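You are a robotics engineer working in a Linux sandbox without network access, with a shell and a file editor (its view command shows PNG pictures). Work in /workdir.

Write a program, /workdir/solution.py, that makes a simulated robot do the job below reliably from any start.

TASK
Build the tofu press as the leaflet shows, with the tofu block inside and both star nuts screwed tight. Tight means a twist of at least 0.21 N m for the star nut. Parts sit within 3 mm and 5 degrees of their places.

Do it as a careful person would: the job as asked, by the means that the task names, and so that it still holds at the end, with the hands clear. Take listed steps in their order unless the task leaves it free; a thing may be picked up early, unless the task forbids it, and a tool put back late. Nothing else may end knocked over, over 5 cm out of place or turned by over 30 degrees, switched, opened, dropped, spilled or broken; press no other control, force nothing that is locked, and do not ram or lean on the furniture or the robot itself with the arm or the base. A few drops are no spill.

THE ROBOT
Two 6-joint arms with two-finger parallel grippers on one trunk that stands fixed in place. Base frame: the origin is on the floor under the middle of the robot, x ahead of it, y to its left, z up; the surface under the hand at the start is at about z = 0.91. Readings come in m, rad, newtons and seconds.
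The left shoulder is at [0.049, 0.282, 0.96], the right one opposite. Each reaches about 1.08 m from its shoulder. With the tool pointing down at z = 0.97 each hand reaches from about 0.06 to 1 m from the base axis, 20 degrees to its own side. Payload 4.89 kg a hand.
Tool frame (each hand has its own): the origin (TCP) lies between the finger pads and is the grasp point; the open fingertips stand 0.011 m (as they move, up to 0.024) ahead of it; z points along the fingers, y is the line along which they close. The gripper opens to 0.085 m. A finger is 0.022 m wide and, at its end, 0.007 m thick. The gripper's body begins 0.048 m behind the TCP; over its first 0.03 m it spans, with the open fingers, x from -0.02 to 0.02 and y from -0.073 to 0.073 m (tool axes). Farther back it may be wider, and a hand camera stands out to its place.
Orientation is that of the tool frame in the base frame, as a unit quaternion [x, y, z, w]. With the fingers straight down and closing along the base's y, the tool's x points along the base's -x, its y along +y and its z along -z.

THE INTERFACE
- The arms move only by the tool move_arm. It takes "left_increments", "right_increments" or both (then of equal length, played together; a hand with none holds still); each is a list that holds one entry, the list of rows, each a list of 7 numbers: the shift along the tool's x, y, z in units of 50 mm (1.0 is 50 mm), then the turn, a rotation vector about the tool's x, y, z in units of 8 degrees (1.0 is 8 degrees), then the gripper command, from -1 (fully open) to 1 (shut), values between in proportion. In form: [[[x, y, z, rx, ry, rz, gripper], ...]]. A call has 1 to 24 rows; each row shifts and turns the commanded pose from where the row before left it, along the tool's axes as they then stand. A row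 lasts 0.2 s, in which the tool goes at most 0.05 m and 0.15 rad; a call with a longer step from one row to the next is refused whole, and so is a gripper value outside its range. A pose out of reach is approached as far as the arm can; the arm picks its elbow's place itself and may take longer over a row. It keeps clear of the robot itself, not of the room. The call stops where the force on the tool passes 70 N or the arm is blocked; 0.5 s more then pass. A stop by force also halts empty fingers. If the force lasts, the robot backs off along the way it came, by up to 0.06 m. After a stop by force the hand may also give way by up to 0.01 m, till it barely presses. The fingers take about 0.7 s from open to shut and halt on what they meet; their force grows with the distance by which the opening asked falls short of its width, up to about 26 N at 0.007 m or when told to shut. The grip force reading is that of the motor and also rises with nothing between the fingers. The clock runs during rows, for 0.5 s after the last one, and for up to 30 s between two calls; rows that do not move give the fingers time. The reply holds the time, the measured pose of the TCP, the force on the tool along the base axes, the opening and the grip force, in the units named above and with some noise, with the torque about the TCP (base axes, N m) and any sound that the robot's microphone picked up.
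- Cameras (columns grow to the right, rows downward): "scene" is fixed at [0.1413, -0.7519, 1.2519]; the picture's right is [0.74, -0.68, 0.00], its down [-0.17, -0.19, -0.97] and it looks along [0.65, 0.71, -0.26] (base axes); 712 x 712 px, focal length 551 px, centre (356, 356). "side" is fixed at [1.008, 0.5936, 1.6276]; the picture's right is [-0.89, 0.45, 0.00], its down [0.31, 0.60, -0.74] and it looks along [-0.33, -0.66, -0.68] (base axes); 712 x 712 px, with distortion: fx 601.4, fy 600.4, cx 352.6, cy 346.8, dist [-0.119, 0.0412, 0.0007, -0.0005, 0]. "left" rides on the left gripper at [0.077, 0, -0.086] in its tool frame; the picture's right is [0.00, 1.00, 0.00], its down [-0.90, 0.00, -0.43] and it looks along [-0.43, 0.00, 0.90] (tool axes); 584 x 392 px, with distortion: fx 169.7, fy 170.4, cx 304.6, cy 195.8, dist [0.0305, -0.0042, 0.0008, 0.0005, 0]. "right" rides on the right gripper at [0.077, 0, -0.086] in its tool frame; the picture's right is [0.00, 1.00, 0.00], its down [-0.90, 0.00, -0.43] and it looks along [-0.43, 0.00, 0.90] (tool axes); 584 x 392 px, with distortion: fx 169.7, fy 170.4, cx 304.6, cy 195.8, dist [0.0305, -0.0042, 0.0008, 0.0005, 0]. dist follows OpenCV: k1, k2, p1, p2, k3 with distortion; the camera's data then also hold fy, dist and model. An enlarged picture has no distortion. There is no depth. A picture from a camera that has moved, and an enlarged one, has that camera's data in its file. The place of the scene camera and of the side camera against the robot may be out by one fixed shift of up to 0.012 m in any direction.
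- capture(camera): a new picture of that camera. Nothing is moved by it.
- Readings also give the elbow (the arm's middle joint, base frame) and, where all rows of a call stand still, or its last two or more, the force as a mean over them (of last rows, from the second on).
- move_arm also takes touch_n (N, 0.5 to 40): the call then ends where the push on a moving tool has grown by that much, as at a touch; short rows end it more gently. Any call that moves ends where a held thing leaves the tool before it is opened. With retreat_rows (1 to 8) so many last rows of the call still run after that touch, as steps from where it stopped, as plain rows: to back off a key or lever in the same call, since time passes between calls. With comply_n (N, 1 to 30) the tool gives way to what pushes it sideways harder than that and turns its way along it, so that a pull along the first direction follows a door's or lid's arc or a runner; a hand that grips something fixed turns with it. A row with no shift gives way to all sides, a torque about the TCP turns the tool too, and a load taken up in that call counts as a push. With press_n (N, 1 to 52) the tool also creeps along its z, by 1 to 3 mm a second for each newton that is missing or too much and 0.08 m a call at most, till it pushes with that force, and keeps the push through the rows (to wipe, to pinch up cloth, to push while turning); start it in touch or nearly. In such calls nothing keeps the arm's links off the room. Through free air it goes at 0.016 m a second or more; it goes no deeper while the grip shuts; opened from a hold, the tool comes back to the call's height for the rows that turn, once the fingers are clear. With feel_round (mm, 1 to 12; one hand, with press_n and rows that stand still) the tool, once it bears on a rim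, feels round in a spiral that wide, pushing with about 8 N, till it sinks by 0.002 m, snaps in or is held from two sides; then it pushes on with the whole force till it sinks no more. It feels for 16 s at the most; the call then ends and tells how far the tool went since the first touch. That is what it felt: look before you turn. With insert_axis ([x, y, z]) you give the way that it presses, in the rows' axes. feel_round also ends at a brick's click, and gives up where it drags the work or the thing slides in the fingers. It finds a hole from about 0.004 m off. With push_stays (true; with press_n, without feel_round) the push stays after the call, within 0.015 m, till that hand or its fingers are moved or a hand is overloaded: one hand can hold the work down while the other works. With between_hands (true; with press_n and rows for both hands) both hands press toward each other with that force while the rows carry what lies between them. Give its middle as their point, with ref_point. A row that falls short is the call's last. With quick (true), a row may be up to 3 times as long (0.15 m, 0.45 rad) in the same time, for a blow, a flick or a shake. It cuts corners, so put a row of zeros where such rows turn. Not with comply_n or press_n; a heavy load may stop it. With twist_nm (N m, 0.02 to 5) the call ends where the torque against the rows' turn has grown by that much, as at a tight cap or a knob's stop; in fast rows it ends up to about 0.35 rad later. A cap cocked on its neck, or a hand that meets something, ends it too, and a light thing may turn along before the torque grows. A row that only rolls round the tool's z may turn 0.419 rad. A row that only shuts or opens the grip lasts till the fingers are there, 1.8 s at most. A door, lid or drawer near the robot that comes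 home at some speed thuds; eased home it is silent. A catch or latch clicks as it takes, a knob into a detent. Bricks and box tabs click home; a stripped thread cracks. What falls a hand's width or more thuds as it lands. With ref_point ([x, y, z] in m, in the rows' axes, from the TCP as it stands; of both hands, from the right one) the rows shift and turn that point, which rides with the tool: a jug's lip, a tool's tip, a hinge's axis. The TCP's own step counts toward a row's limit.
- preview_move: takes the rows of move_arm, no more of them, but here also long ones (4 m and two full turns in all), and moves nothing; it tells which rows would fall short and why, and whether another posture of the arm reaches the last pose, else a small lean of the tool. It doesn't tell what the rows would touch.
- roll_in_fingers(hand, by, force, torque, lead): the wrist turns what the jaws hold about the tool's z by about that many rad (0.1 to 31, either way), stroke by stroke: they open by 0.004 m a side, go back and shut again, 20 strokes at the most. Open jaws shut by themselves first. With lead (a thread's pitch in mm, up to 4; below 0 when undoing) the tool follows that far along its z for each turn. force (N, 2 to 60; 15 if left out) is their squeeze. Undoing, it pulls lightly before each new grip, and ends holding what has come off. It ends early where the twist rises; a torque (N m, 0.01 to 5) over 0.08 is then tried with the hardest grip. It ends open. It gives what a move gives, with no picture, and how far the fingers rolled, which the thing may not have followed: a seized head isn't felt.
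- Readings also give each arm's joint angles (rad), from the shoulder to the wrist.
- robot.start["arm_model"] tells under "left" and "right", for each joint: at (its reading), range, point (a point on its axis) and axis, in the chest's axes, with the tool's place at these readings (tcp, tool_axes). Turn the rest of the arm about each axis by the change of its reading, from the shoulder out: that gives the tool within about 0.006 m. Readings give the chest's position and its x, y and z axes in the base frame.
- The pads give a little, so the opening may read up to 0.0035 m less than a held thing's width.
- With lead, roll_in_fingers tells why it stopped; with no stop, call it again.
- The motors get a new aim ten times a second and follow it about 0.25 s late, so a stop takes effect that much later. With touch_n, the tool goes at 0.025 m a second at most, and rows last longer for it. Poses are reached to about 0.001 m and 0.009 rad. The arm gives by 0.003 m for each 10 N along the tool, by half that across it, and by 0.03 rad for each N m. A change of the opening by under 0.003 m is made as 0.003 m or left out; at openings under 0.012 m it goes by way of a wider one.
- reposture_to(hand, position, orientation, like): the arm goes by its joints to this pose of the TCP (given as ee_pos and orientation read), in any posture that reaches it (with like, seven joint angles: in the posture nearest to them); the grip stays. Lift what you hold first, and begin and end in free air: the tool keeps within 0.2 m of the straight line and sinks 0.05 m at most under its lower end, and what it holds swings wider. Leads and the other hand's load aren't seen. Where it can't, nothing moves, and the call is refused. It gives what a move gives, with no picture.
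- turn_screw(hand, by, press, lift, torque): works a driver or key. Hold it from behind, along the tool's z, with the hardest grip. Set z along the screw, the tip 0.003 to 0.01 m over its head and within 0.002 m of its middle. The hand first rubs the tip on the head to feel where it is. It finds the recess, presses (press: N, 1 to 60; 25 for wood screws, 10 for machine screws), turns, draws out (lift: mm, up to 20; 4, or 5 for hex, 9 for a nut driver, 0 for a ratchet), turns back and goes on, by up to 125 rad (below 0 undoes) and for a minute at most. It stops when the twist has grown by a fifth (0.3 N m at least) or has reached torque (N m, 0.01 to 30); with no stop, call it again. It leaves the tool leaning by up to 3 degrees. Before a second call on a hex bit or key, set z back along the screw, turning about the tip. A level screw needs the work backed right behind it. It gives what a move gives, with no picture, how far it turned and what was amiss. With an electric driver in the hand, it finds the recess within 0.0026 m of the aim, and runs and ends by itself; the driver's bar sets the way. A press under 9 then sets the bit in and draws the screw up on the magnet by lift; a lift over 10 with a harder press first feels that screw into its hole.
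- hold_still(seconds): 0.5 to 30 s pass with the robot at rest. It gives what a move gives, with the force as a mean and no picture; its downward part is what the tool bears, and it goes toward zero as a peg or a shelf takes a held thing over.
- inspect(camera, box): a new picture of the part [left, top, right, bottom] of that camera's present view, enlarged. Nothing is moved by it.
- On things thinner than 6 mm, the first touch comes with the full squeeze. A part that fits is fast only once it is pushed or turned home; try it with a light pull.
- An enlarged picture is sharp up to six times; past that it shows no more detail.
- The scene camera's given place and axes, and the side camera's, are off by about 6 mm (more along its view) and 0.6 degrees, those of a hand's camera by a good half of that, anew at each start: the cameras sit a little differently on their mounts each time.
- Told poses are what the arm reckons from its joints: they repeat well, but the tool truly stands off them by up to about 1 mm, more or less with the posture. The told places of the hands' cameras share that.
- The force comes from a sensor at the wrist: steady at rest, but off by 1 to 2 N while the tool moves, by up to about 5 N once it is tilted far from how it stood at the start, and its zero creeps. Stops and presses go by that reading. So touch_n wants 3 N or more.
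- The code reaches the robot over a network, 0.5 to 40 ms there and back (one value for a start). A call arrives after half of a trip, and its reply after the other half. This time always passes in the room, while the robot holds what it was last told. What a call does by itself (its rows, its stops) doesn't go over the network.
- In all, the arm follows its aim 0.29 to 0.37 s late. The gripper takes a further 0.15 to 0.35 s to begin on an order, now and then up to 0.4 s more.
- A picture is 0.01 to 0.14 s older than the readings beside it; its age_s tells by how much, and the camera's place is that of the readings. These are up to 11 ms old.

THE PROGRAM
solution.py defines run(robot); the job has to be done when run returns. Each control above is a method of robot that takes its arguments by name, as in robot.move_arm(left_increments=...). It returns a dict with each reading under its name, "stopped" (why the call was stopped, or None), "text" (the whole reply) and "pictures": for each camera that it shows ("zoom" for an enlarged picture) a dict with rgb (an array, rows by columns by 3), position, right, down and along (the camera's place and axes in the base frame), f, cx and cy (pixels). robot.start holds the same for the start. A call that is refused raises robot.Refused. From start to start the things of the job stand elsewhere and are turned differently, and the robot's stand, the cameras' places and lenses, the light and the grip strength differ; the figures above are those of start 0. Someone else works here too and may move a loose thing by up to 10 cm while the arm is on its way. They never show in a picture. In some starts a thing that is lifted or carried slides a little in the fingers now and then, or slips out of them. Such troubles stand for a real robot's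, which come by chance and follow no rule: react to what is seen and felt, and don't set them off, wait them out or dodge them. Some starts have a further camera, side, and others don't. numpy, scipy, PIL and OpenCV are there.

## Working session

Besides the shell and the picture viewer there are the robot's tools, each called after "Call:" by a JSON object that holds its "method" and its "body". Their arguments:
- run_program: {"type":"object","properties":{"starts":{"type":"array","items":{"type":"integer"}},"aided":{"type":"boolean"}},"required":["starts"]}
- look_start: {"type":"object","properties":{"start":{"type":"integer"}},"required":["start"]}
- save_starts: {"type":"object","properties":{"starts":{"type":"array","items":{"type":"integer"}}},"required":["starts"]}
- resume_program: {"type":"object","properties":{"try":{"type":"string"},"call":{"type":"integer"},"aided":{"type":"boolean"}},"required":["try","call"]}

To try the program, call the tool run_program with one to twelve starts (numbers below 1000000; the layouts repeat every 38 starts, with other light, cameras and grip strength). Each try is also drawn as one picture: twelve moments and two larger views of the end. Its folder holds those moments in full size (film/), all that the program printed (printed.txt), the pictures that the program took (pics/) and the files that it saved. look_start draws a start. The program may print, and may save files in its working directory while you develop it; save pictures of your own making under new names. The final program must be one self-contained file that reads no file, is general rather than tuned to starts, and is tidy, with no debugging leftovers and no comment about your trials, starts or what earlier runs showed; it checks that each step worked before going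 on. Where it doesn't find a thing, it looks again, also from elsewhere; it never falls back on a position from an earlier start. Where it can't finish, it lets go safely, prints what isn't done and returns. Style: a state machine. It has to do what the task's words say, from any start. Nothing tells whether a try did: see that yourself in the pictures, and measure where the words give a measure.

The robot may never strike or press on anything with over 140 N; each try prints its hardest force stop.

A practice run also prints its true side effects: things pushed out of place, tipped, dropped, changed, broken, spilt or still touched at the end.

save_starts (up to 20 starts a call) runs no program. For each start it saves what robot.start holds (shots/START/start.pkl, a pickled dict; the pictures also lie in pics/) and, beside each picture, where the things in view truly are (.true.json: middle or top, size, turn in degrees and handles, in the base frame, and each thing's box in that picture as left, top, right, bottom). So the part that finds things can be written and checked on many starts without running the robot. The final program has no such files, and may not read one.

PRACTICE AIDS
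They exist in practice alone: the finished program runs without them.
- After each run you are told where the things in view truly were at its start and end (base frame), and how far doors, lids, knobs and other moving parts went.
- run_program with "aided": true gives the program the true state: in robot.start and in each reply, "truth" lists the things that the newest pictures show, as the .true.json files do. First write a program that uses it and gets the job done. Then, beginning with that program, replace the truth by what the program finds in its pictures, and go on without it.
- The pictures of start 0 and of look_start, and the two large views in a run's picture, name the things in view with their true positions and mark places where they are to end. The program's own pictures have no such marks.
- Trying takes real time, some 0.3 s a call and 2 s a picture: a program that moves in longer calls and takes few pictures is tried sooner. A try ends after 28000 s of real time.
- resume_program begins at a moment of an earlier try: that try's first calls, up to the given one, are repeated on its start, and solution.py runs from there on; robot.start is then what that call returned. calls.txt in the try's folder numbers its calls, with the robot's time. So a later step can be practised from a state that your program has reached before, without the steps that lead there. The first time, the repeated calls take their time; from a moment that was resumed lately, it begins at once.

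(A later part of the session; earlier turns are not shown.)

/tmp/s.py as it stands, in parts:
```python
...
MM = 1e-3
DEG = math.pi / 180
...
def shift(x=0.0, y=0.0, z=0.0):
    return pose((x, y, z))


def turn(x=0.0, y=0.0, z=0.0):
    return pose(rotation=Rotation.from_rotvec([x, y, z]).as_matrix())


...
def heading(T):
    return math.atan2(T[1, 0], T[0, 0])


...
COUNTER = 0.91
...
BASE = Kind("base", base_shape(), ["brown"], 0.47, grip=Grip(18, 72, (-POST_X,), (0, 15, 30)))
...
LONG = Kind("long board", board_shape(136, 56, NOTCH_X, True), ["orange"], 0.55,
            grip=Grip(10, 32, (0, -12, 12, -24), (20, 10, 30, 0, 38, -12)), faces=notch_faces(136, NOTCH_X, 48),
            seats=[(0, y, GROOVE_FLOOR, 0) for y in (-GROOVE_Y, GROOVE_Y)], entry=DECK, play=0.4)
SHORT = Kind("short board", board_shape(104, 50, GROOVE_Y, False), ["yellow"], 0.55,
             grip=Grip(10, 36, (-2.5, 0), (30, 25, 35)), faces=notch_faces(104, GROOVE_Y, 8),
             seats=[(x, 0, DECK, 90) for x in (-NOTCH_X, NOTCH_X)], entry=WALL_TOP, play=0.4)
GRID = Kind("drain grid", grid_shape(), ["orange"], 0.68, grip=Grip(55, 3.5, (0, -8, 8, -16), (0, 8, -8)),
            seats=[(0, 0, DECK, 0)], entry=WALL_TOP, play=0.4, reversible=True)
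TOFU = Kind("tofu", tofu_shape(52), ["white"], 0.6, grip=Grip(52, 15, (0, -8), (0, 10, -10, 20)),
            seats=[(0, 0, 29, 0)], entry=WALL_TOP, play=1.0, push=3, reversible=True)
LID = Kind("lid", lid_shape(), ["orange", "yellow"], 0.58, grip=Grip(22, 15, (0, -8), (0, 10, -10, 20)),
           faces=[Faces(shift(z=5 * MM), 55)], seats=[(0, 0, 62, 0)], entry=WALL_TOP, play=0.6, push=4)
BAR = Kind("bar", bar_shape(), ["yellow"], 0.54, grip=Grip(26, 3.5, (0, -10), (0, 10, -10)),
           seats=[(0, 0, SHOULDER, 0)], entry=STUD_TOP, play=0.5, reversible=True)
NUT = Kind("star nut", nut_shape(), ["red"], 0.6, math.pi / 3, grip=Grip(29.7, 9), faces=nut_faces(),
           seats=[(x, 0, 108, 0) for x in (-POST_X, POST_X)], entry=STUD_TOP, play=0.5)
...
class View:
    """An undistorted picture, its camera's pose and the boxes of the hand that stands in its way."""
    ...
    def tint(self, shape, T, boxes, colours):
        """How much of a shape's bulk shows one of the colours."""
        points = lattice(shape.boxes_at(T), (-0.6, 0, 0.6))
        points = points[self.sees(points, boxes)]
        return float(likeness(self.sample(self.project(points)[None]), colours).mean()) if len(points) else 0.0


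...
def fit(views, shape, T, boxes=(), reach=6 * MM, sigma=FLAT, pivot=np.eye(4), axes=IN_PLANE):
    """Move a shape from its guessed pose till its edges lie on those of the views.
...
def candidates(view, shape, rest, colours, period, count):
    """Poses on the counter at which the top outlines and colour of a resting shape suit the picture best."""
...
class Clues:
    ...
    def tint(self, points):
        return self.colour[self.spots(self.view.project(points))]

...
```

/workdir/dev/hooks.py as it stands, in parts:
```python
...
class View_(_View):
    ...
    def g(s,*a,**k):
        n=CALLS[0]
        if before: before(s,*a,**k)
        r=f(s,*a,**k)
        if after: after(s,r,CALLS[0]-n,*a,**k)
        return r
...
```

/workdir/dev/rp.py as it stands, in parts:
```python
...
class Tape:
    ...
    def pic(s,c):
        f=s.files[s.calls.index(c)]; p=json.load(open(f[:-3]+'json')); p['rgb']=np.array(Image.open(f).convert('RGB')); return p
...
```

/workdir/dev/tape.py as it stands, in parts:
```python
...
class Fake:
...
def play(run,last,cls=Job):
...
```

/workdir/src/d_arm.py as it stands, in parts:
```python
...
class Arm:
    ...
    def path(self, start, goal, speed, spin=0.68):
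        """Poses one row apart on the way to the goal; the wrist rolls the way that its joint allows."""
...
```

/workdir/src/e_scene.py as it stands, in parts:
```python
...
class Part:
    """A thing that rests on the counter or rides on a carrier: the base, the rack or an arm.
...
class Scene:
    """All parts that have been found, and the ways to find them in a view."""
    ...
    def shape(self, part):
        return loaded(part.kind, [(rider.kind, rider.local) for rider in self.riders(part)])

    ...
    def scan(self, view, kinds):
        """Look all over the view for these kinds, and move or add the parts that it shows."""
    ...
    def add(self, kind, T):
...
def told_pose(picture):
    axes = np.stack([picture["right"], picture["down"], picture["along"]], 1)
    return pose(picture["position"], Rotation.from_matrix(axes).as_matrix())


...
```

View /workdir/viz/m.png

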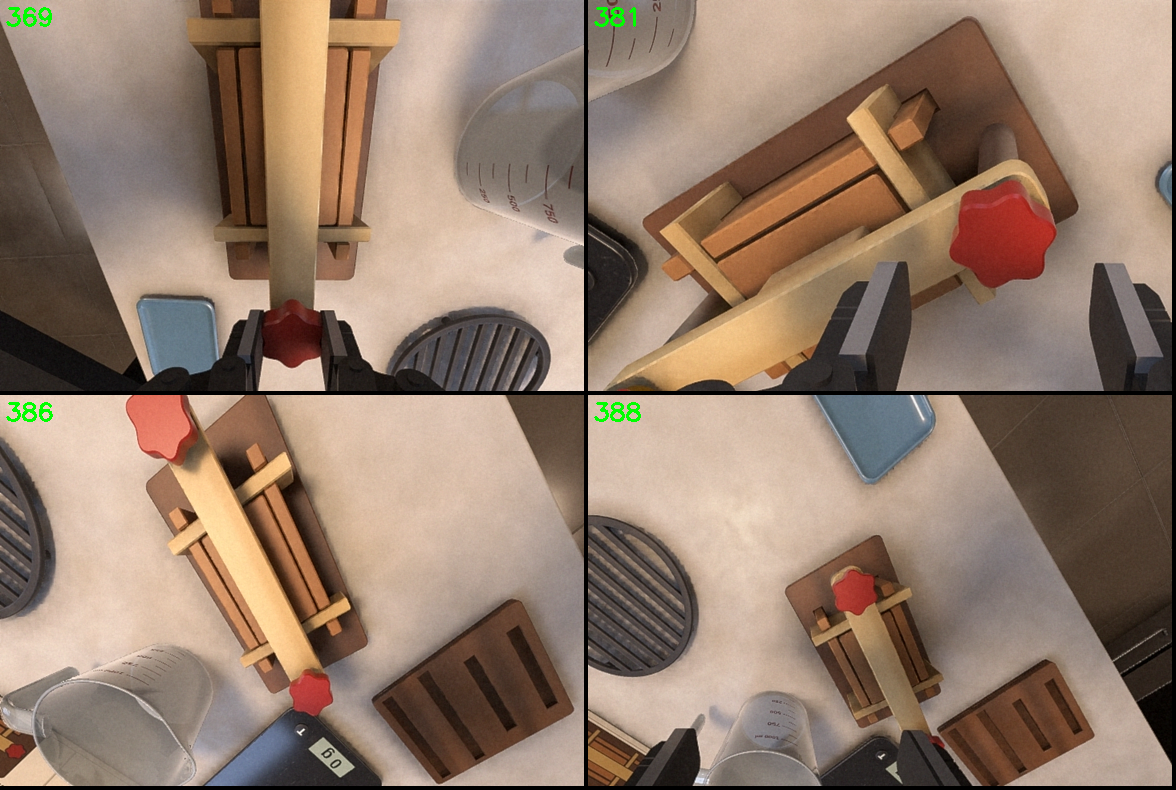

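```bash
cd /workdir && cat dev/ld.py && cat > dev/t126.py <<'EOF'
import sys; sys.path.insert(0,'/workdir/dev')
from rp import *
import e_scene
tape=Tape('057_start126')
def mk(c):
    p=tape.pic(c); return c_vision.View(p,told_pose(p))
for nut in (True,False):
  for c in (386,388,390,392):
    sc=Scene(); T=shift(.716,.088,COUNTER)@turn(z=(44-180)*DEG)
    true=shift(.719,.078,COUNTER)@turn(z=(29-180)*DEG)
    base=sc.add(BASE,T)
    for k in (LONG,SHORT,GRID,TOFU,LID,BAR):
        for s in k.seats: sc.parts.append(Part(k,T@s,base))
    sc.parts.append(Part(NUT,T@NUT.seats[0],base))
    if nut: sc.parts.append(Part(NUT,true@NUT.seats[1],None))
    v=mk(c); shape=sc.shape(base)
    cands=candidates(v,shape,shift(z=COUNTER),BASE.colours,2*math.pi,4)
    r=c_vision.fit([v],shape,true,reach=12*MM)
    print(nut,c,'true fit',round(r.support,2),round(r.firm,2),round(r.seen,2),'tint',round(v.tint(shape,r.pose,[],BASE.colours),2),round(v.tint(shape,r.pose,[],['brown','orange','yellow','red']),2),[(np.round(g[:2,3],3).tolist(),round(heading(g)/DEG)) for g in cands], 'found',[p.kind.name for p in sc.scan(v,[BASE])])
EOF
mkdir -p /tmp/tp && cd /tmp/tp && python /workdir/dev/t126.py; sed -n 1,60p /workdir/src/b_*.py | head -120
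```

```text
"""Load a saved state offline."""
import sys,glob; sys.path[:0]=['/workdir/src','/workdir/dev']
import hooks
from hooks import *
from common import load as load_start, save
hooks.LOG[0]=sys.stdout
class R:
    Refused=KeyError
def state(run,call):
    d=glob.glob(f'/workdir/runs/{run}*')[0]; r=R(); r.start=load_start(int(d.split('start')[1])%38)
    job,st=restore(f'{d}/states/{call}.pkl',r); JOB[0]=job; [a.note(a.reading) for a in job.arms if not hasattr(a,'pose')]; r.last={}; return job
from a_geometry import *  # build:drop


# ---------------------------------------------------------------------------
# The kit. Each part's frame lies in the middle of its underside, x along its length.
# ---------------------------------------------------------------------------

COUNTER = 0.91
DECK, GROOVE_FLOOR, GROOVE_Y, WALL_TOP = 20, 14, 34, 70
POST_X, SHOULDER, STUD_TOP = 86, 94, 114
NOTCH_X, NOTCH_DEPTH, SLOT = 50.4, 25, 10.8
RACK_FLOOR, DISH_FLOOR = 5, 5
RACK_SLOTS = {"long board": (22, 66), "short board": (-22, -66)}


def base_shape():
    shape = Shape().prism(rounded(212, 116, 6), 3, DECK, 1)
    shape.bulk((-103, 103), (-57, 57), (0, GROOVE_FLOOR - 1)).bulk((-103, 103), (-28, 28), (0, DECK - 0.6))
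    for side in (-1, 1):
        groove = rounded(136.8, SLOT, 0) + [0, side * GROOVE_Y]
        shape.prism(groove, GROOVE_FLOOR, DECK, 1, hole=True, rims=(False, True))
        shape.bulk((-103, 103), (side * 40, side * 57), (0, DECK - 0.6))
        shape.bulk((side * 69, side * 105), (-55, 55), (0, DECK - 0.6))
        post = shift(side * POST_X * MM)
        for radius, bottom, top in ((9, DECK, SHOULDER), (4, SHOULDER, STUD_TOP)):
            shape.prism(circle(radius), bottom, top, 0.8, post, rims=(False, True))
            shape.column(radius, (bottom, top - 0.6), post)
    return shape


def rack_shape():
    shape = Shape().prism(rounded(154, 164, 6), 1, 13, 1).bulk((-75, 75), (-80, 80), (0, RACK_FLOOR - 1))
    for y in (-88, -44, 0, 44, 88):
        shape.bulk((-75, 75), np.clip((y - 15.5, y + 15.5), -80, 80), (0, 12.4))
    for name, length in (("long board", 140), ("short board", 108)):
        for y in RACK_SLOTS[name]:
            shape.prism(rounded(length, 11, 0) + [0, y], RACK_FLOOR, 13, 1, hole=True, rims=(False, True))
    return shape


def dish_shape():
    shape = Shape().prism(rounded(112, 80, 12), 0, 10, rims=(False, True))
    return shape.bulk((-50, 50), (-35, 35), (0, DISH_FLOOR - 1))


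def scale_shape():
    shape = Shape().prism(rounded(220, 168, 18), 4, 18)
    shape.prism(rounded(25, 61, 0) + [85, 0], 17.8, 18, hole=True, rims=(False, True))
    return shape.bulk((-109, 109), (-72, 72), (0, 17.4)).bulk((-98, 98), (-83, 83), (0, 17.4))


def board_shape(length, height, notch, notches_up):
    end, a, b, low = length / 2, notch - SLOT / 2, notch + SLOT / 2, height - NOTCH_DEPTH
    half = np.array([(end, 0), (end, height), (b + 1.2, height), (b, height - 1.2), (b, low),
                     (a, low), (a, height - 1.2), (a - 1.2, height)])
    frame = turn(x=math.pi / 2) if notches_up else shift(z=height * MM) @ turn(x=-math.pi / 2)
    shape = Shape().prism(np.vstack([half, half[::-1] * [-1, 1]]), -5, 5, 1, frame)
    for left, right, top in ((-end, end, low), (-a, a, height), (b, end, height), (-end, -b, height)):
        shape.bulk((left + 0.9, right - 0.9), (0.9, top - 1), (-4.1, 4.1), frame)
    return shapeTraceback (most recent call last):
  File "/workdir/dev/t126.py", line 19, in <module>
    print(nut,c,'true fit',round(r.support,2),round(r.firm,2),round(r.seen,2),'tint',round(v.tint(shape,r.pose,[],BASE.colours),2),round(v.tint(shape,r.pose,[],['brown','orange','yellow','red']),2),[(np.round(g[:2,3],3).tolist(),round(heading(g)/DEG)) for g in cands], 'found',[p.kind.name for p in sc.scan(v,[BASE])])
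                                                                                                                                                                                                                                                                                                           ~~~~~~~^^^^^^^^^^
  File "/workdir/src/e_scene.py", line 109, in scan
    result = best_of(fit([view], shape, T, reach=reach) for T in ways
                     if not known or T[:3, 0] @ known.pose[:3, 0] >= 0)
  File "/workdir/src/c_vision.py", line 176, in best_of
    return max(fits, key=lambda result: result.support)
  File "/workdir/src/e_scene.py", line 109, in <genexpr>
    result = best_of(fit([view], shape, T, reach=reach) for T in ways
                     ~~~^^^^^^^^^^^^^^^^^^^^^^^^^^^^^^^
  File "/workdir/dev/hooks.py", line 35, in fit_
    if caller not in('<lambda>','gone'): note(views,shape,T,boxes,r,caller,reach,sigma,pivot,axes)
                                         ~~~~^^^^^^^^^^^^^^^^^^^^^^^^^^^^^^^^^^^^^^^^^^^^^^^^^^^^^
  File "/workdir/dev/hooks.py", line 41, in note
    P(f"     v{'+'.join(str(v.log['n']) for v in views)} {caller} {name_of(shape)} r{reach/MM:.0f} sup {r.support:.2f} firm {r.firm:.2f} seen {r.seen:.2f} d",untwist(inv(T)@r.pose)/U, np.round(r.pose[:3,3],3).tolist() if caller=='scan' else '')
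               ~~~~~~~~^^^^^^^^^^^^^^^^^^^^^^^^^^^^^^^^
  File "/workdir/dev/hooks.py", line 41, in <genexpr>
    P(f"     v{'+'.join(str(v.log['n']) for v in views)} {caller} {name_of(shape)} r{reach/MM:.0f} sup {r.support:.2f} firm {r.firm:.2f} seen {r.seen:.2f} d",untwist(inv(T)@r.pose)/U, np.round(r.pose[:3,3],3).tolist() if caller=='scan' else '')
                            ^^^^^
AttributeError: 'View' object has no attribute 'log'
```

```bash
cd /workdir && sed -i 's/c_vision.View(p/e_scene.View(p/; s/^import e_scene/import e_scene; hooks.LOG[0]=open("\/dev\/null","w")/' dev/t126.py && cd /tmp/tp && python /workdir/dev/t126.py; sed -n 100,170p /workdir/src/b_*.py; grep -n "def likeness" -B14 -A14 /workdir/src/c_vision.py
```

```text
True 386 true fit 0.58 0.47 0.98 tint 0.16 0.97 [([0.813, 0.311], 38), ([0.719, 0.08], -151), ([0.862, 0.252], 45), ([0.705, 0.105], 28)] found []
True 388 true fit 0.63 0.57 1.0 tint 0.27 0.66 [([0.799, 0.294], -141), ([0.719, 0.077], -151), ([0.817, 0.273], -141), ([0.827, 0.21], 40)] found []
True 390 true fit 0.48 0.42 1.0 tint 0.26 0.84 [([0.705, 0.105], -154), ([0.834, 0.29], 40), ([0.81, 0.269], -138), ([0.775, 0.308], 43)] found []
True 392 true fit 0.57 0.47 0.97 tint 0.19 0.96 [([0.719, 0.08], -151), ([0.813, 0.308], 40), ([0.862, 0.252], 43), ([0.705, 0.108], -154)] found []
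False 386 true fit 0.58 0.47 0.98 tint 0.16 0.97 [([0.813, 0.311], 38), ([0.719, 0.08], -151), ([0.862, 0.252], 45), ([0.705, 0.105], 28)] found []
False 388 true fit 0.63 0.57 1.0 tint 0.27 0.66 [([0.799, 0.294], -141), ([0.719, 0.077], -151), ([0.817, 0.273], -141), ([0.827, 0.21], 40)] found []
False 390 true fit 0.48 0.42 1.0 tint 0.26 0.84 [([0.705, 0.105], -154), ([0.834, 0.29], 40), ([0.81, 0.269], -138), ([0.775, 0.308], 43)] found []
False 392 true fit 0.57 0.47 0.97 tint 0.19 0.96 [([0.719, 0.08], -151), ([0.813, 0.308], 40), ([0.862, 0.252], 43), ([0.705, 0.108], -154)] found []
def notch_faces(length, notch, height):
    """A board's ears and its middle, as pinched with a finger in a notch."""
    inner, outer, room = notch - SLOT / 2, notch + SLOT / 2, SLOT - 7.4
    spans = [(outer, length / 2), (-length / 2, -outer)] + [(-inner, inner)] * (inner < 40)
    return [Faces(shift((a + b) / 2 * MM, 0, height * MM) @ turn(z=math.pi / 2), b - a, room) for a, b in spans]


def nut_faces():
    """A nut's lobes and its boss, as pinched from each side."""
    return [Faces(shift(z=z * MM) @ turn(z=(angle + 60 * k) * DEG), width)
            for z, angle, width in ((16, 30, 33), (5, 0, 18), (5, 30, 18)) for k in range(3)]


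class Kind:
    """A sort of part: its looks, the turn after which it looks the same, and how it is held and built in.

    The proof is the share of its edges that a picture must bear out. A grip tells the width between the pads,
    the fingertips' height on the part, the offsets along it and the tilts of the hand, the best first. Other
    faces by which it can be pinched lie across the y of their frame, with so much room for the fingers to open.
    The entry is the height on the base at which the part begins to go in, and the play is how far it may be off
    there. A reversible part is the same upside down.
    """

    def __init__(self, name, shape, colours, proof, period=math.pi, grip=None, seats=(), entry=0, play=0, push=8,
                 reversible=False, faces=()):
        self.name, self.shape, self.colours, self.proof = name, shape, colours, proof
        self.period, self.grip, self.reversible, self.faces = period, grip, reversible, list(faces)
        self.seats = [shift(x * MM, y * MM, z * MM) @ turn(z=yaw * DEG) for x, y, z, yaw in seats]
        self.entry, self.play, self.push = entry * MM, play * MM, push
        self.size = shape.point.max(0) * [2, 2, 1]
        self.middle = self.size[2] / 2 * UP
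        self.turns = [turn(z=k * period) for k in range(round(2 * math.pi / period))]
        self.flip = about(self.middle, turn(x=math.pi))

    def shifts(self, T, other):
        """How its corners are shifted between two poses of the part, its symmetry aside."""
        corners = lattice([(shift(*self.middle), self.size / 2)])
        return min((apply(T @ spin, corners) - apply(other, corners) for spin in self.turns), key=norm)

    def apart(self, T, other):
        return np.linalg.norm(self.shifts(T, other), axis=1).max()

    def sits(self, T, place):
        """Whether the part at this pose has come to rest at a place."""
        x, y, z = np.abs(self.shifts(T, place)).max(0)
        return z < 2.5 * MM and max(x, y) < 3 * MM + 3 * self.play


BASE = Kind("base", base_shape(), ["brown"], 0.47, grip=Grip(18, 72, (-POST_X,), (0, 15, 30)))
RACK = Kind("rack", rack_shape(), ["brown", "orange", "yellow"], 0.47, 2 * math.pi)
DISH = Kind("dish", dish_shape(), [], 1)
SCALE = Kind("scale", scale_shape(), ["dark"], 0.57, 2 * math.pi)
LONG = Kind("long board", board_shape(136, 56, NOTCH_X, True), ["orange"], 0.55,
            grip=Grip(10, 32, (0, -12, 12, -24), (20, 10, 30, 0, 38, -12)), faces=notch_faces(136, NOTCH_X, 48),
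            seats=[(0, y, GROOVE_FLOOR, 0) for y in (-GROOVE_Y, GROOVE_Y)], entry=DECK, play=0.4)
SHORT = Kind("short board", board_shape(104, 50, GROOVE_Y, False), ["yellow"], 0.55,
             grip=Grip(10, 36, (-2.5, 0), (30, 25, 35)), faces=notch_faces(104, GROOVE_Y, 8),
             seats=[(x, 0, DECK, 90) for x in (-NOTCH_X, NOTCH_X)], entry=WALL_TOP, play=0.4)
GRID = Kind("drain grid", grid_shape(), ["orange"], 0.68, grip=Grip(55, 3.5, (0, -8, 8, -16), (0, 8, -8)),
            seats=[(0, 0, DECK, 0)], entry=WALL_TOP, play=0.4, reversible=True)
TOFU = Kind("tofu", tofu_shape(52), ["white"], 0.6, grip=Grip(52, 15, (0, -8), (0, 10, -10, 20)),
            seats=[(0, 0, 29, 0)], entry=WALL_TOP, play=1.0, push=3, reversible=True)
LID = Kind("lid", lid_shape(), ["orange", "yellow"], 0.58, grip=Grip(22, 15, (0, -8), (0, 10, -10, 20)),
           faces=[Faces(shift(z=5 * MM), 55)], seats=[(0, 0, 62, 0)], entry=WALL_TOP, play=0.6, push=4)
BAR = Kind("bar", bar_shape(), ["yellow"], 0.54, grip=Grip(26, 3.5, (0, -10), (0, 10, -10)),
           seats=[(0, 0, SHOULDER, 0)], entry=STUD_TOP, play=0.5, reversible=True)
NUT = Kind("star nut", nut_shape(), ["red"], 0.6, math.pi / 3, grip=Grip(29.7, 9), faces=nut_faces(),
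           seats=[(x, 0, 108, 0) for x in (-POST_X, POST_X)], entry=STUD_TOP, play=0.5)
ON_COUNTER = [BASE, RACK, GRID, TOFU, LID, BAR, NUT]
LEAFLET = [LONG, LONG, SHORT, SHORT, GRID, TOFU, LID, BAR, NUT, NUT]
10-           "brown": ((20, 62), (17, 35), (36, 57)),
11-           "orange": ((30, 88), (28, 60), (49, 69)),
12-           "yellow": ((45, 100), (24, 55), (64, 112)),
13-           "white": ((70, 100), (0, 17), (-180, 180)),
14-           "dark": ((20, 35), (0, 2), (-180, 180))}
15-COLOUR_MARGIN = (20, 9, 9)
16-WORKSPACE = np.array([[0.12, -0.7], [1.2, 0.7]])
17-
18-# How far a pose may be off its guess: shifts along x, y, z and turns about them.
19-FLAT = np.array([20 * MM, 20 * MM, 0, 0, 0, 10 * DEG])
20-LOOSE = np.array([20 * MM, 20 * MM, 6 * MM, 4 * DEG, 4 * DEG, 10 * DEG])
21-IN_PLANE, UPRIGHT = (0, 1, 5), (0, 2, 4)
22-
23-
24:def likeness(lab, colours):
25-    """How well Lab values fit any of the named colours, from 0 to 1."""
26-    values = (lab[..., 0], np.hypot(lab[..., 1], lab[..., 2]), np.degrees(np.arctan2(lab[..., 2], lab[..., 1])))
27-    return np.max([np.prod([np.clip(1 + np.minimum(v - low, high - v) / margin, 0, 1)
28-                            for v, (low, high), margin in zip(values, COLOURS[name], COLOUR_MARGIN)], 0)
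29-                   for name in colours], 0).astype(np.float32)
30-
31-
32-class View:
33-    """An undistorted picture, its camera's pose and the boxes of the hand that stands in its way."""
34-
35-    def __init__(self, picture, camera, blinds=()):
36-        lab = cv2.cvtColor(np.asarray(picture["rgb"], np.float32) / 255, cv2.COLOR_RGB2Lab)
37-        self.lab = cv2.GaussianBlur(lab, (0, 0), 0.7)
38-        self.size = np.array(lab.shape[1::-1])
```

```bash
cd /workdir && grep -h "roll_in_fingers" runs/04[0-9]*/log.txt runs/05*/log.txt 2>/dev/null | sed 's/^\[[0-9]*\] *! *//' | cut -c1-330 | sort | uniq -c | sort -rn | head -12; echo; grep -h "watch base" runs/0[45]*/log.txt | awk '{print}' | head -3; ls dev keep; grep -n "torque=" keep/*.py dev/*.py | cut -c1-170 | head -30
```

```text
      1 roll_in_fingers the twist at the wrist rose to the torque asked for {'fingers rolled': 9.826, 'strokes': 6} lF [0.2, 0.3, 0.0] gap 0.0449
      1 roll_in_fingers the twist at the wrist rose to the torque asked for {'fingers rolled': 9.826, 'strokes': 6} lF [-0.6, -0.2, 0.1] gap 0.0446
      1 roll_in_fingers the twist at the wrist rose to the torque asked for {'fingers rolled': 2.251, 'strokes': 3} lF [-0.3, 0.2, -0.2] gap 0.0448
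      1 roll_in_fingers the twist at the wrist rose to the torque asked for {'fingers rolled': 13.91, 'strokes': 7} lF [-1.2, 0.1, 0.1] gap 0.0444
      1 roll_in_fingers the twist at the wrist rose to the torque asked for {'fingers rolled': 13.875, 'strokes': 7} lF [1.0, 0.5, -0.2] gap 0.0447
      1 roll_in_fingers the twist at the wrist rose to the torque asked for {'fingers rolled': 13.875, 'strokes': 7} lF [0.3, 0.5, 0.6] gap 0.0448
      1 roll_in_fingers the twist at the wrist rose to the torque asked for {'fingers rolled': 13.875, 'strokes': 7} lF [0.3, 0.4, 0.1] gap 0.0447
      1 roll_in_fingers the twist at the wrist rose to the torque asked for {'fingers rolled': 13.875, 'strokes': 7} lF [-0.5, 0.3, 0.2] gap 0.0444
      1 roll_in_fingers the twist at the wrist rose to the torque asked for {'fingers rolled': 13.858, 'strokes': 7} rF [0.8, 0.4, -0.2] gap 0.0447
      1 roll_in_fingers the twist at the wrist rose to the torque asked for {'fingers rolled': 13.858, 'strokes': 7} rF [0.6, 0.0, -0.1] gap 0.0447
      1 roll_in_fingers the twist at the wrist rose to the torque asked for {'fingers rolled': 13.858, 'strokes': 7} rF [0.6, -0.1, 0.1] gap 0.0447
      1 roll_in_fingers the twist at the wrist rose to the torque asked for {'fingers rolled': 13.858, 'strokes': 7} lF [-0.9, -0.1, 0.0] gap 0.0446

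[45]      v12 watch base r10 sup 0.72 firm 0.72 seen 0.55 d [ 0.03  0.48  0.41 -0.01 -0.    0.04] 
[49]      v14 watch base r3 sup 0.72 firm 0.70 seen 0.57 d [ 0.11  0.17  0.2  -0.02  0.03  0.16] 
[53]      v16 watch base r2 sup 0.71 firm 0.69 seen 0.59 d [ 0.22 -0.35  0.08 -0.02  0.03  0.02] 
dev:
__pycache__
al.py
ba.py
ba1.pkl
ba2.pkl
build.py
common.py
cstat.py
ed1.py
fstat.py
hb.py
head.txt
hooks.py
ld.py
lg.sh
lib0.py
lib1.py
m1.py
m2.py
m3.py
m4.py
m5.py
mont.py
plot.py
pt.py
pt2.py
q.py
reach.py
reach2.py
rect.py
rk.py
rk2.py
rk3.py
rp.py
show.py
stats_.py
stub.py
sub.py
sumlog.py
sv.py
t.py
t1.py
t126.py
t2.py
t3.py
t4.py
t5.py
t6.py
tape.py
tc.py
tf.py
tr.py
tr2.py
ts.py
ts2.py
tw.py
vt.py
x1.py
x1a.py
x1b.py
x1c.py
x2.py
x2a.py
x2b.py
x2c.py
x2d.py
x2e.py
x3.py
x3a.py
x4.py
x5.py
x5a.py
x6.py
x7.py
x8.py
z1.py
z2.py
z3.py
zs.py

keep:
sol043.py
sol053.py
sol057.py
keep/sol043.py:1947:            if self.arm.call("roll_in_fingers", by=31, lead=1.25, torque=0.22):
keep/sol053.py:1983:            if self.arm.call("roll_in_fingers", by=31, lead=1.25, torque=0.22):
keep/sol057.py:1995:            if self.arm.call("roll_in_fingers", by=31, lead=1.25, torque=0.22):
dev/x4.py:31:        s.part.put(s.base.pose@shift(z=6*MM)@s.plan.seat,s.base); arm.call("roll_in_fingers",by=6,lead=1.25,torque=0.22)
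dev/x8.py:22:                s.part.put(s.base.pose@s.plan.seat,s.base); s.arm.call('roll_in_fingers',by=8,lead=1.25,torque=.22); raise Trouble('test')
```

```bash
cd /workdir && for f in runs/0[345]*/log.txt; do awk -v f=$f '/== TIGHTEN/{t=1; split($1,a,/[][]/); c=a[2]} /== CHECK/{if(t){split($1,a,/[][]/); n=a[2]-c; w=1}; t=0} /watch base/{if(w){s=$0; sub(/.*d \[/,"",s); sub(/\].*/,"",s); split(s,d," "); printf "%d:%.1f ", n-4, d[6]; w=0}}' $f; done; echo; grep -n "roll_in\|torque" dev/x2*.py dev/x1*.py dev/x3*.py dev/t*.py | cut -c1-220 | head -20; ls runs | sed 's/_start.*//' | uniq -c | awk '{printf "%s(%s) ",$2,$1}'
```

```text
3:-0.5 1:-0.0 4:0.5 4:0.1 4:0.0 2:-0.5 3:0.1 4:-1.0 2:-1.7 1:0.2 1:0.8 1:-0.3 2:1.2 2:-0.3 3:0.2 3:-0.2 1:0.2 2:0.1 1:-0.1 2:-3.9 1:-0.5 1:0.7 1:-0.3 5:-0.4 5:0.5 2:-0.3 4:-0.4 1:-0.1 3:-0.3 3:0.2 3:-0.1 3:-0.7 2:0.1 3:0.2 2:-0.4 2:0.1 2:-0.1 4:0.1 2:-2.4 3:0.6 3:-0.5 1:0.1 2:-0.7 2:-0.2 3:-0.1 4:0.4 6:-0.3 2:-0.0 1:0.0 3:-0.3 3:-0.2 1:0.5 3:-0.3 5:-0.7 3:-0.2 3:-1.4 2:-0.5 2:0.9 1:-1.4 2:0.3 3:0.1 2:0.8 1:-2.0 3:0.5 1:-0.1 1:0.4 1:-0.2 2:-0.3 3:-0.2 2:-1.5 2:-0.0 5:-1.0 3:0.5 2:-2.5 2:-0.7 1:0.6 2:-0.2 2:-0.6 3:0.0 2:-1.1 1:-0.2 
003(1) 004(1) 005(1) 006(1) 007(1) 008(1) 009(1) 010(1) 011(1) 012(1) 013(1) 014(1) 015(1) 016(1) 017(12) 018(1) 019(1) 020(1) 021(1) 022(3) 023(2) 024(6) 025(4) 026(8) 027(1) 028(1) 029(1) 030(1) 031(12) 032(1) 033(1) 034(1) 035(1) 036(1) 037(6) 038(5) 039(3) 040(1) 041(6) 042(12) 043(6) 044(3) 045(12) 046(12) 047(1) 048(1) 049(1) 050(12) 051(6) 052(3) 053(12) 054(2) 055(1) 056(1) 057(12) 
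```

```bash
cd /workdir && cat > dev/t122.py <<'EOF'
import sys; sys.path.insert(0,'/workdir/dev')
from tape import *
import tape as TP
run=sys.argv[1]; last=int(sys.argv[2])
_m=Fake.move_arm
def move_arm(s,**k):
    r=_m(s,**k); r['stopped']=None
    job=JOB[0]
    if job.part is not None and job.part.carrier in job.arms and CALLS[0]<44 and sys._getframe(3).f_code.co_name in('on_carry','travel'):
        s.width=0
        for h in s.nom: r[h+'_finger_gap']=0.0
        r['stopped']='the held thing left the tool'
    return r
Fake.move_arm=move_arm
job=play(run,last)
pickle_=open(f'/tmp/tp/s_{run}_{last}.pkl','wb')
EOF
cd /tmp/tp && time python /workdir/dev/t122.py 057_start122 48 2>&1 | grep -v " scan \| align \| calibrate \| refine \| best_of " | cut -c1-200 | tail -40; sed -n 80,140p /workdir/dev/hooks.py
```

```text
[0] == SURVEY step 0 right sim 0 real 0 cpu 1
[10]    mount right [ 0.99 -0.25  1.45  0.21 -0.1   0.21] base [0.797, 0.0359] 46.209912778854715
[14] == PLAN step 0 right sim 0 real 20 cpu 25
[14]    pull rack [-14.97   0.95   0.  ] -12.0
[14] == PULL step 0 right sim 0 real 25 cpu 30
[22]    mount left [ 3.09 -2.72  0.4   0.21  0.16  0.02] base [0.7961, 0.0366] 46.23367774816994
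[25]      feel False short [-0. -0. -0.] F [0. 0. 0.] M [0. 0. 0.]
[25]      grip 0.0 gap 0.01 0.1
[25]      grip 16.0 gap 0.016 0.1
[32] == PLAN step 0 left sim 0 real 28 cpu 35
[32]    plan long board left cost 5.0 tool [12.25 -0.   53.21] tilt 30 seat [  0. -34.  14.]
[32] == FETCH step 0 left sim 0 real 28 cpu 35
[34]      feel False short [ 0. -0. -0.] F [0. 0. 0.] M [0. 0. 0.]
[34]      grip 0.0 gap 0.01 0.1
[34] == CARRY step 0 left sim 0 real 29 cpu 35
[34] PRINT carry: the held thing left the tool
carry: the held thing left the tool
[34] == RECOVER step 0 left sim 0 real 29 cpu 35
[34]      grip 6.0 gap 0.005999999999999998 0.1
[34] == FIND step 0 left sim 0 real 29 cpu 35
[44]    TAPE differs by [ 90.96 186.8   -4.12]
[46]    TAPE differs by [ 92.15 200.17   0.38]
[48]    TAPE differs by [ 98.28 198.77   3.5 ]
[48]    search long board worth 0.85 at [0.988, 0.196, 0.926] tilt 114 truth ? [-988.38 -195.9  -926.16] 0
[48]      v12+13+14 search long board r0 sup 0.85 firm 0.00 seen 0.00 d [ 0.  0.  0. -0.  0.  0.] 
[48]      v12+13+14 found long board r1 sup 0.12 firm 0.10 seen 0.30 d [ 0.44 -0.48  0.19  0.05 -0.1  -0.74] 
[48]      v12+13+14 found long board r1 sup 0.10 firm 0.09 seen 0.37 d [ 0.11  0.07 -0.06  0.04 -0.05  0.03] 
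[48] == PLAN step 0 left sim 0 real 66 cpu 88
[48]    drag left [0. 0. 0.] lean 35
[48] == DRAG step 0 left sim 0 real 68 cpu 90
[48]      feel False short [ 0.  0. -0.] F [0. 0. 0.] M [0. 0. 0.]
[48] == FIND step 0 left sim 0 real 68 cpu 90
    class Loader(pickle.Unpickler):
        def persistent_load(s,k): return robot if k=='robot' else robot.start if k=='reading' else KINDS[k]
    d,name,CALLS[0]=Loader(open(path,'rb')).load(); job=Job.__new__(Job); job.__dict__.update(d if isinstance(d,dict) else d.__dict__); return job,State[name]
def desc(h): return f"{h.arm.side} w{h.width/MM:.0f} tip{(apply(h.tool,[0,0,fingertip(h.width)])/MM).round().astype(int).tolist()} z{h.tool[:3,2].round(2).tolist()} c{h.cost:.1f}"
def searched(s,r,n,*a):
    T,w=r; c=apply(T,s.kind.middle); tr=JOB[0].arm.robot.last.get('truth') or [dict(centre=c*0,name='?',tilt=0)]; t=min(tr,key=lambda t:norm(np.array(t['centre'])-c))
    P(f'   search {s.kind.name} worth {w:.2f} at',c.round(3).tolist(),'tilt %.0f'%(180-lean(T)/DEG),'truth',t['name'],(np.array(t['centre'])-c)/MM,t['tilt'])
    note(s.views,s.kind.shape,T,s.boxes,Fit(T,w,0,0,None),'search')
wrap_(Search,'best',None,searched)
def planned(s,r,n):
    if r is State.RESCUE: P('   rescue %.1f'%s.rescue.cost,*[desc(h) for h in s.rescue[1:3] if h])
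    if r is State.DRAG: P('   drag',s.drag.arm.side,s.drag.step/MM,'lean %.0f'%(lean(s.drag.tool)/DEG))
    if s.plan and s.step<10: P('   plan',s.kind.name,s.plan.arm.side,'cost %.1f'%s.plan.cost,'tool',untwist(s.plan.tool)[:3]/MM,'tilt %.0f'%math.degrees(math.acos(-s.plan.tool[2,2].clip(-1,1))),'seat',s.plan.seat[:3,3]/MM)
    if r is State.PULL: P('   pull',s.pull.thing.kind.name,s.pull.step/MM,s.pull.angle/DEG)
wrap_(Job,'on_plan',None,planned)
wrap_(Arm,'settle',None,lambda s,r,n,goal,points,tol:P('     settle',n,'calls, miss',((apply(goal,points)-apply(s.pose,points))/MM).round(2).tolist()))
wrap_(Arm,'feel',None,lambda s,r,n,goal,*a,**k:P('     feel',r,'short',(s.pose-goal)[:3,3]/MM,'F',s.read('contact_force'),'M',s.read('wrist_torque')))
wrap_(Arm,'grip',None,lambda s,r,n,o:P('     grip',round(o/MM,1),'gap',s.gap,s.read('gripper_force')))
wrap_(HandCamera,'calibrate',None,lambda s,r,n,*a:P('   mount',s.arm.side,untwist(inv(s.nominal)@s.mount)/U,'base',r[:2,3].round(4).tolist(),heading(r)/DEG))
wrap_(Job,'reckon',None,lambda s,r,n,*a:P('     part in seat',untwist(inv(s.base.pose@s.plan.seat)@s.part.pose)/U if isinstance(s.plan,Plan) else '','in hand',untwist(s.part.local@s.hold.tool)/U))
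def truth_line(s,*a):
    tr=s.arm.robot.last.get('truth') or []
    if s.part is None or not tr: return
    c=apply(s.part.pose,[0,0,s.part.kind.size[2]/2])
    t=min(tr,key=lambda t:norm(np.array(t['centre'])-c))
    P('     truth',t['name'],'off',(np.array(t['centre'])-c)/MM,{k:v for k,v in t.items() if k in('yaw','tilt')},'yaw believed %.1f'%(heading(s.part.pose)/DEG))
wrap_(Job,'on_insert',truth_line,truth_line); wrap_(Job,'on_check',None,truth_line)
def inside_line(s,*a):
    tr={t['name']:t for t in s.arm.robot.last.get('truth') or []}
    if 'press base' in tr and s.step>5:
        b=tr['press base']; R=turn(z=-b['yaw']*DEG)[:3,:3]
        P('   inside base',b['centre'][:2],b['yaw'],*[f"{n[:4]} {(R@(np.array(tr[n]['centre'])-b['centre']))[:2]/MM}" for n in('tofu block','pressing lid','drain grid') if n in tr])
wrap_(Job,'on_pull',None,inside_line); wrap_(Job,'on_check',None,inside_line); wrap_(Job,'on_carry',None,inside_line)
def run(robot,job=Job,resume=None):
    try:
        if resume: JOB[0],state=restore(resume,Proxy(robot)); JOB[0].__class__=job
        else: JOB[0],state=job(Proxy(robot)),State.SURVEY
        JOB[0].run(state)
    except Exception: traceback.print_exc(file=sys.stdout)
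    finally:
        P('end real %.0f cpu %.0f'%(time.time()-T0,time.process_time()))
        for v in VIEWS:
            for f in v['fits']: f['result']=tuple(f['result'])
        pickle.dump(VIEWS,open('views.pkl','wb'))
real	1m8.872s
user	1m29.216s
sys	0m0.969s
```

```bash
cd /workdir && cat src/d_arm.py
```

```text
from b_parts import *  # build:drop


# ---------------------------------------------------------------------------
# The arms
# ---------------------------------------------------------------------------

OPENING = 85 * MM
ROW_TIME = 0.2
ROW_SHIFT = 50 * MM
ROW_TURN = 8 * DEG
MAX_ROWS = 24
FAST, CARRY, SLOW, CREEP = 0.22, 0.14, 0.025, 0.008
TOUCH = 5
DEADBAND = np.r_[[0.7 * MM] * 3, [0.4 * DEG] * 3]
HEADROOM = COUNTER + 0.16
TRANSIT = HEADROOM + 0.06


class Trouble(Exception):
    """A step did not come out as it should; perhaps a thing is not where it was."""

    def __init__(self, message, thing=None):
        super().__init__(message)
        self.thing = thing


def downward(azimuth, tilt=0.0):
    """A tool pointing down with its x along the azimuth, the fingers leaning that way by the tilt."""
    return turn(z=azimuth) @ turn(x=math.pi) @ turn(y=tilt)


def fingertip(gap):
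    """How far the fingertips stand ahead of the TCP at this opening."""
    return math.sqrt(0.0575 ** 2 - (gap / 2 - 0.0057) ** 2) - 0.033


@functools.lru_cache(maxsize=256)
def hand_shape(gap):
    """The bulk of the fingers, their links, the palm and the cameras in the tool frame."""
    shape = Shape()
    h, tip = gap / 2 / MM, fingertip(gap) / MM
    heel, knuckle = (h + 7, tip - 44), (h + 25, tip - 50.5)
    elbow = np.array([55, -63]) + gap / OPENING * np.array([7, -24])
    links = [((h + 8, tip - 15), (h + 14, tip - 46), 13.5), ((12.7, -77), heel, 19.5),
             (knuckle, elbow, 13.5), (elbow, (30.6, -83), 13.5)]
    for side in (turn(), turn(z=math.pi)):
        shape.bulk((-11, 11), (h, h + 7.5), (tip - 38, tip), side)
        for start, end, depth in links:
            y, z = np.subtract(end, start)
            frame = side @ shift(0, start[0] * MM, start[1] * MM) @ turn(x=math.atan2(z, y))
            shape.bulk((-depth, depth), (-5, math.hypot(y, z) + 5), (-6.5, 6.5), frame)
    shape.bulk((-30, 30), (-42.5, 42.5), (-100, -65)).bulk((30, 40), (-20, 20), (-100, -65))
    shape.bulk((-40, 40), (-42.5, 42.5), (-260, -100))
    return shape.bulk((-60, -35), (-22, 22), (-110, -70)).bulk((35, 100), (-22, 22), (-115, -72))


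def angle_about(axis, a, b):
    return math.atan2(np.cross(a, b) @ axis, a @ b - (a @ axis) * (b @ axis))


class Kinematics:
    """Closed-form joint angles of one arm, in the posture that it starts in."""

    def __init__(self, model, chest):
        used = [0, 1, 3, 4, 5, 6]
        self.start = np.array(model["at"])[used]
        self.range = np.array(model["range"])[used]
        self.point = np.array(model["point"])[used] + chest
        self.axis = unit(np.array(model["axis"])[used])
        self.tool = np.array(model["tool_axes"]).T
        self.hand = (model["tcp"] + chest - self.point[4]) @ self.tool[:, 2]
        self.offset = (self.point[4] - self.point[0]) @ self.axis[1]
        self.link = (self.point[5] - self.point[4]) @ self.axis[4]
        self.upper, self.fore = (v - self.axis[1] * (v @ self.axis[1])
                                 for v in np.diff(self.point[1:4], axis=0))
        self.branch = np.sign(np.cross(self.tool[:, 2], self.axis[1]) @ self.axis[4])

    def _wrist(self, T):
        wrist = T[:3, 3] - self.hand * T[:3, 2] - self.point[0]
        swing = math.atan2(wrist[1], wrist[0]) - math.asin(np.clip(self.offset / norm(wrist[:2]), -1, 1))
        normal = np.array([-math.sin(swing), math.cos(swing), 0.0])
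        fifth = self.branch * unit(np.cross(T[:3, 2], normal))
        wrist = wrist - self.link * fifth
        return wrist - normal * (wrist @ normal), normal, fifth

    def slack(self, T):
        """How much farther the arm could stretch at this pose; below zero it is out of reach."""
        return norm(self.upper) + norm(self.fore) - norm(self._wrist(T)[0])

    def _elbow(self, wrist, normal):
        a, b = norm(self.upper), norm(self.fore)
        d = min(norm(wrist), a + b)
        rise = math.acos(np.clip((a * a + d * d - b * b) / (2 * a * d), -1, 1))
        return a * Rotation.from_rotvec(-rise * normal).apply(unit(wrist))

    def links(self, T):
        """The boxes of the upper arm, the forearm and the wrist with the tool at this pose."""
        wrist, normal, fifth = self._wrist(T)
        elbow, aside = self._elbow(wrist, normal), self.offset * normal
        boxes = []
        for a, b in ((aside, elbow + aside), (elbow, wrist), (wrist + aside, wrist + aside + self.link * fifth)):
            axes = np.stack([unit(b - a), normal, np.cross(unit(b - a), normal)], 1)
            boxes.append((pose(self.point[0] + (a + b) / 2, axes), np.array([norm(b - a) / 2, 0, 0]) + 55 * MM))
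        return boxes

    def joints(self, T):
        wrist, normal, fifth = self._wrist(T)
        upper = self._elbow(wrist, normal)
        pairs = [(self.axis[1], normal), (self.upper, upper), (self.fore, wrist - upper),
                 (self.axis[4], fifth), (self.tool[:, 2], T[:3, 2]), (self.tool[:, 0], T[:3, 0])]
        R, change = np.eye(3), []
        for axis, (was, wanted) in zip(self.axis, pairs):
            change.append(angle_about(R @ axis, R @ was, wanted))
            R = R @ turn(*axis * change[-1])[:3, :3]
        middle = self.range.mean(1)
        return middle + wrap(self.start + change - middle)

    def allows(self, T, slack=8 * MM):
        q = self.joints(T)
        room = np.minimum(q - self.range[:, 0], self.range[:, 1] - q)
        return self.slack(T) > slack and room.min() > 0.1 and abs(math.sin(q[4])) > 0.3

    def roll(self, T):
        """The last joint's angle, counted about the tool's z."""
        return self.joints(T)[5] * np.sign(self.axis[5] @ self.tool[:, 2])


class Arm:
    """Moves one arm along straight lines and keeps its latest readings."""

    def __init__(self, robot, side):
        self.robot, self.side = robot, side
        self.note(robot.start)
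        self.kinematics = Kinematics(robot.start["arm_model"][side], np.array(robot.start["chest position"]))
        self.shoulder = self.kinematics.point[0]
        self.aim = self.pose
        self.opening = self.widest = OPENING

    def read(self, name):
        return np.array(self.reading[f"{self.side}_{name}"])

    def note(self, reading):
        self.reading = reading
        self.pose = pose(self.read("ee_pos"), Rotation.from_quat(self.read("orientation")).as_matrix())

    @property
    def gap(self):
        return float(self.read("finger_gap"))

    @property
    def boxes(self):
        return hand_shape(self.gap).boxes_at(self.pose) + self.kinematics.links(self.pose)

    def swings(self, T):
        """The poses that a held part may have come to from this one by swinging between the pads."""
        pads = self.pose @ shift(z=fingertip(self.gap) - 7 * MM)
        return [pads @ turn(y=angle * DEG) @ inv(pads) @ T for angle in range(-24, 25, 4)]

    def within_reach(self, T, slack=10 * MM):
        """The pose, drawn toward the shoulder as far as the arm needs."""
        for _ in range(3):
            lack = max(0.0, slack - self.kinematics.slack(T))
            T = shift(*unit((self.shoulder - T[:3, 3])[:2]) * lack * 1.05) @ T
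        return T

    def path(self, start, goal, speed, spin=0.68):
        """Poses one row apart on the way to the goal; the wrist rolls the way that its joint allows."""
        kinematics = self.kinematics
        line = goal[:3, 3] - start[:3, 3]
        axis = np.cross(start[:3, 2], goal[:3, 2])
        lean = unit(axis) * math.atan2(norm(axis), start[:3, 2] @ goal[:3, 2])

        def leaning(s):
            return pose(start[:3, 3] + s * line, turn(*s * lean)[:3, :3] @ start[:3, :3])

        rolls = np.unwrap([kinematics.roll(leaning(s)) for s in np.linspace(0, 1, 5)])
        roll = heading(inv(leaning(1.0)) @ goal)
        roll += 2 * math.pi * round((kinematics.roll(goal) - rolls[-1] - roll) / (2 * math.pi))
        count = math.ceil(max(norm(line) / speed, math.hypot(norm(lean), roll) / spin) / ROW_TIME - 1e-6)
        pace = np.r_[0.4, np.ones(count), 0.4] if count > 1 else np.ones(1)
        poses = [leaning(s) @ turn(z=s * roll) for s in np.cumsum(pace) / pace.sum()]
        least = min(kinematics.slack(start), kinematics.slack(goal), 10 * MM)
        return [self.within_reach(T, least) for T in poses[:-1]] + [goal]

    def play(self, poses, **options):
        """Send the poses as rows. Tells why the arm stopped early, if it did."""
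        grip = 1 - 2 * self.opening / OPENING
        for k in range(0, len(poses), MAX_ROWS):
            rows, aim = [], self.aim
            for T in poses[k:k + MAX_ROWS]:
                step, aim = untwist(inv(aim) @ T), T
                rows.append([*(step[:3] / ROW_SHIFT).tolist(), *(step[3:] / ROW_TURN).tolist(), grip])
            self.note(self.robot.move_arm(**{f"{self.side}_increments": [rows]}, **options))
            error = untwist(inv(aim) @ self.pose)
            astray = norm(error[:3]) > 10 * MM or norm(error[3:]) > 4 * DEG
            stopped = self.reading["stopped"] or ("the arm fell short" if astray else None)
            slack = 0.0 if stopped or "press_n" in options else np.clip(0.7 * error, -DEADBAND, DEADBAND)
            self.aim = aim @ twist(error - slack)
            if stopped:
                return stopped
        return None

    def move(self, *goals, speed=FAST, spin=0.68):
        """Go through the goals in turn; anything that stops the arm is a trouble."""
        legs = zip((self.aim,) + goals, goals)
        stopped = self.play([T for start, goal in legs for T in self.path(start, goal, speed, spin)])
        if stopped:
            raise Trouble(stopped)

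    def feel(self, goal, speed, force=TOUCH):
        """Go toward the goal till something is touched. Tells whether the arm was stopped."""
        return bool(self.play(self.path(self.aim, goal, speed, 0.15), touch_n=force))

    def lift(self, height, speed=FAST):
        if height > 0:
            self.move(self.within_reach(shift(z=height) @ self.aim, 3 * MM), speed=speed)

    def back(self, distance):
        self.move(self.within_reach(self.aim @ shift(z=-distance), 3 * MM), speed=2 * SLOW)

    def travel(self, goal, level, speed=FAST):
        """Go up to the level, across, and down to the goal."""
        over = [self.within_reach(shift(z=max(0.0, level - T[2, 3])) @ T) for T in (self.aim, goal)]
        step = untwist(inv(self.aim) @ goal)
        near = norm((goal - self.aim)[:2, 3]) < 20 * MM and norm(step[3:]) < 15 * DEG
        self.move(*([] if near else over), goal, speed=speed)

    def settle(self, goal, points, tolerance):
        """Bring points that ride with the tool to where the goal puts them, as seen from above.

        The arm rounds off steps under a millimetre, so each try steps aside and comes back in one longer step.
        """
        wanted = apply(goal, points)
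        for attempt in range(8):
            miss = np.linalg.norm((wanted - apply(self.pose, points))[:, :2], axis=1).max()
            if miss < tolerance * (1 + attempt / 8):
                return
            way = 0.3 + 1.7 * attempt
            aside = shift(5 * MM * math.cos(way), 5 * MM * math.sin(way), 3 * MM) @ turn(z=2 * DEG)
            stopped = self.play([about(wanted.mean(0), aside) @ goal, goal])
            if stopped:
                raise Trouble(stopped)

    def grip(self, opening):
        self.opening = float(np.clip(opening, 0.0, OPENING))
        self.play([self.aim])

    def release(self, by):
        """Open the fingers by so much, or as far as they have room."""
        self.grip(min(self.gap + by, self.widest))

    def call(self, control, **arguments):
        """Run one of the robot's own routines with this hand. Tells why it stopped early, if it did."""
        self.note(getattr(self.robot, control)(hand=self.side, **arguments))
        self.aim, self.opening = self.pose, self.gap
        return self.reading["stopped"]
```

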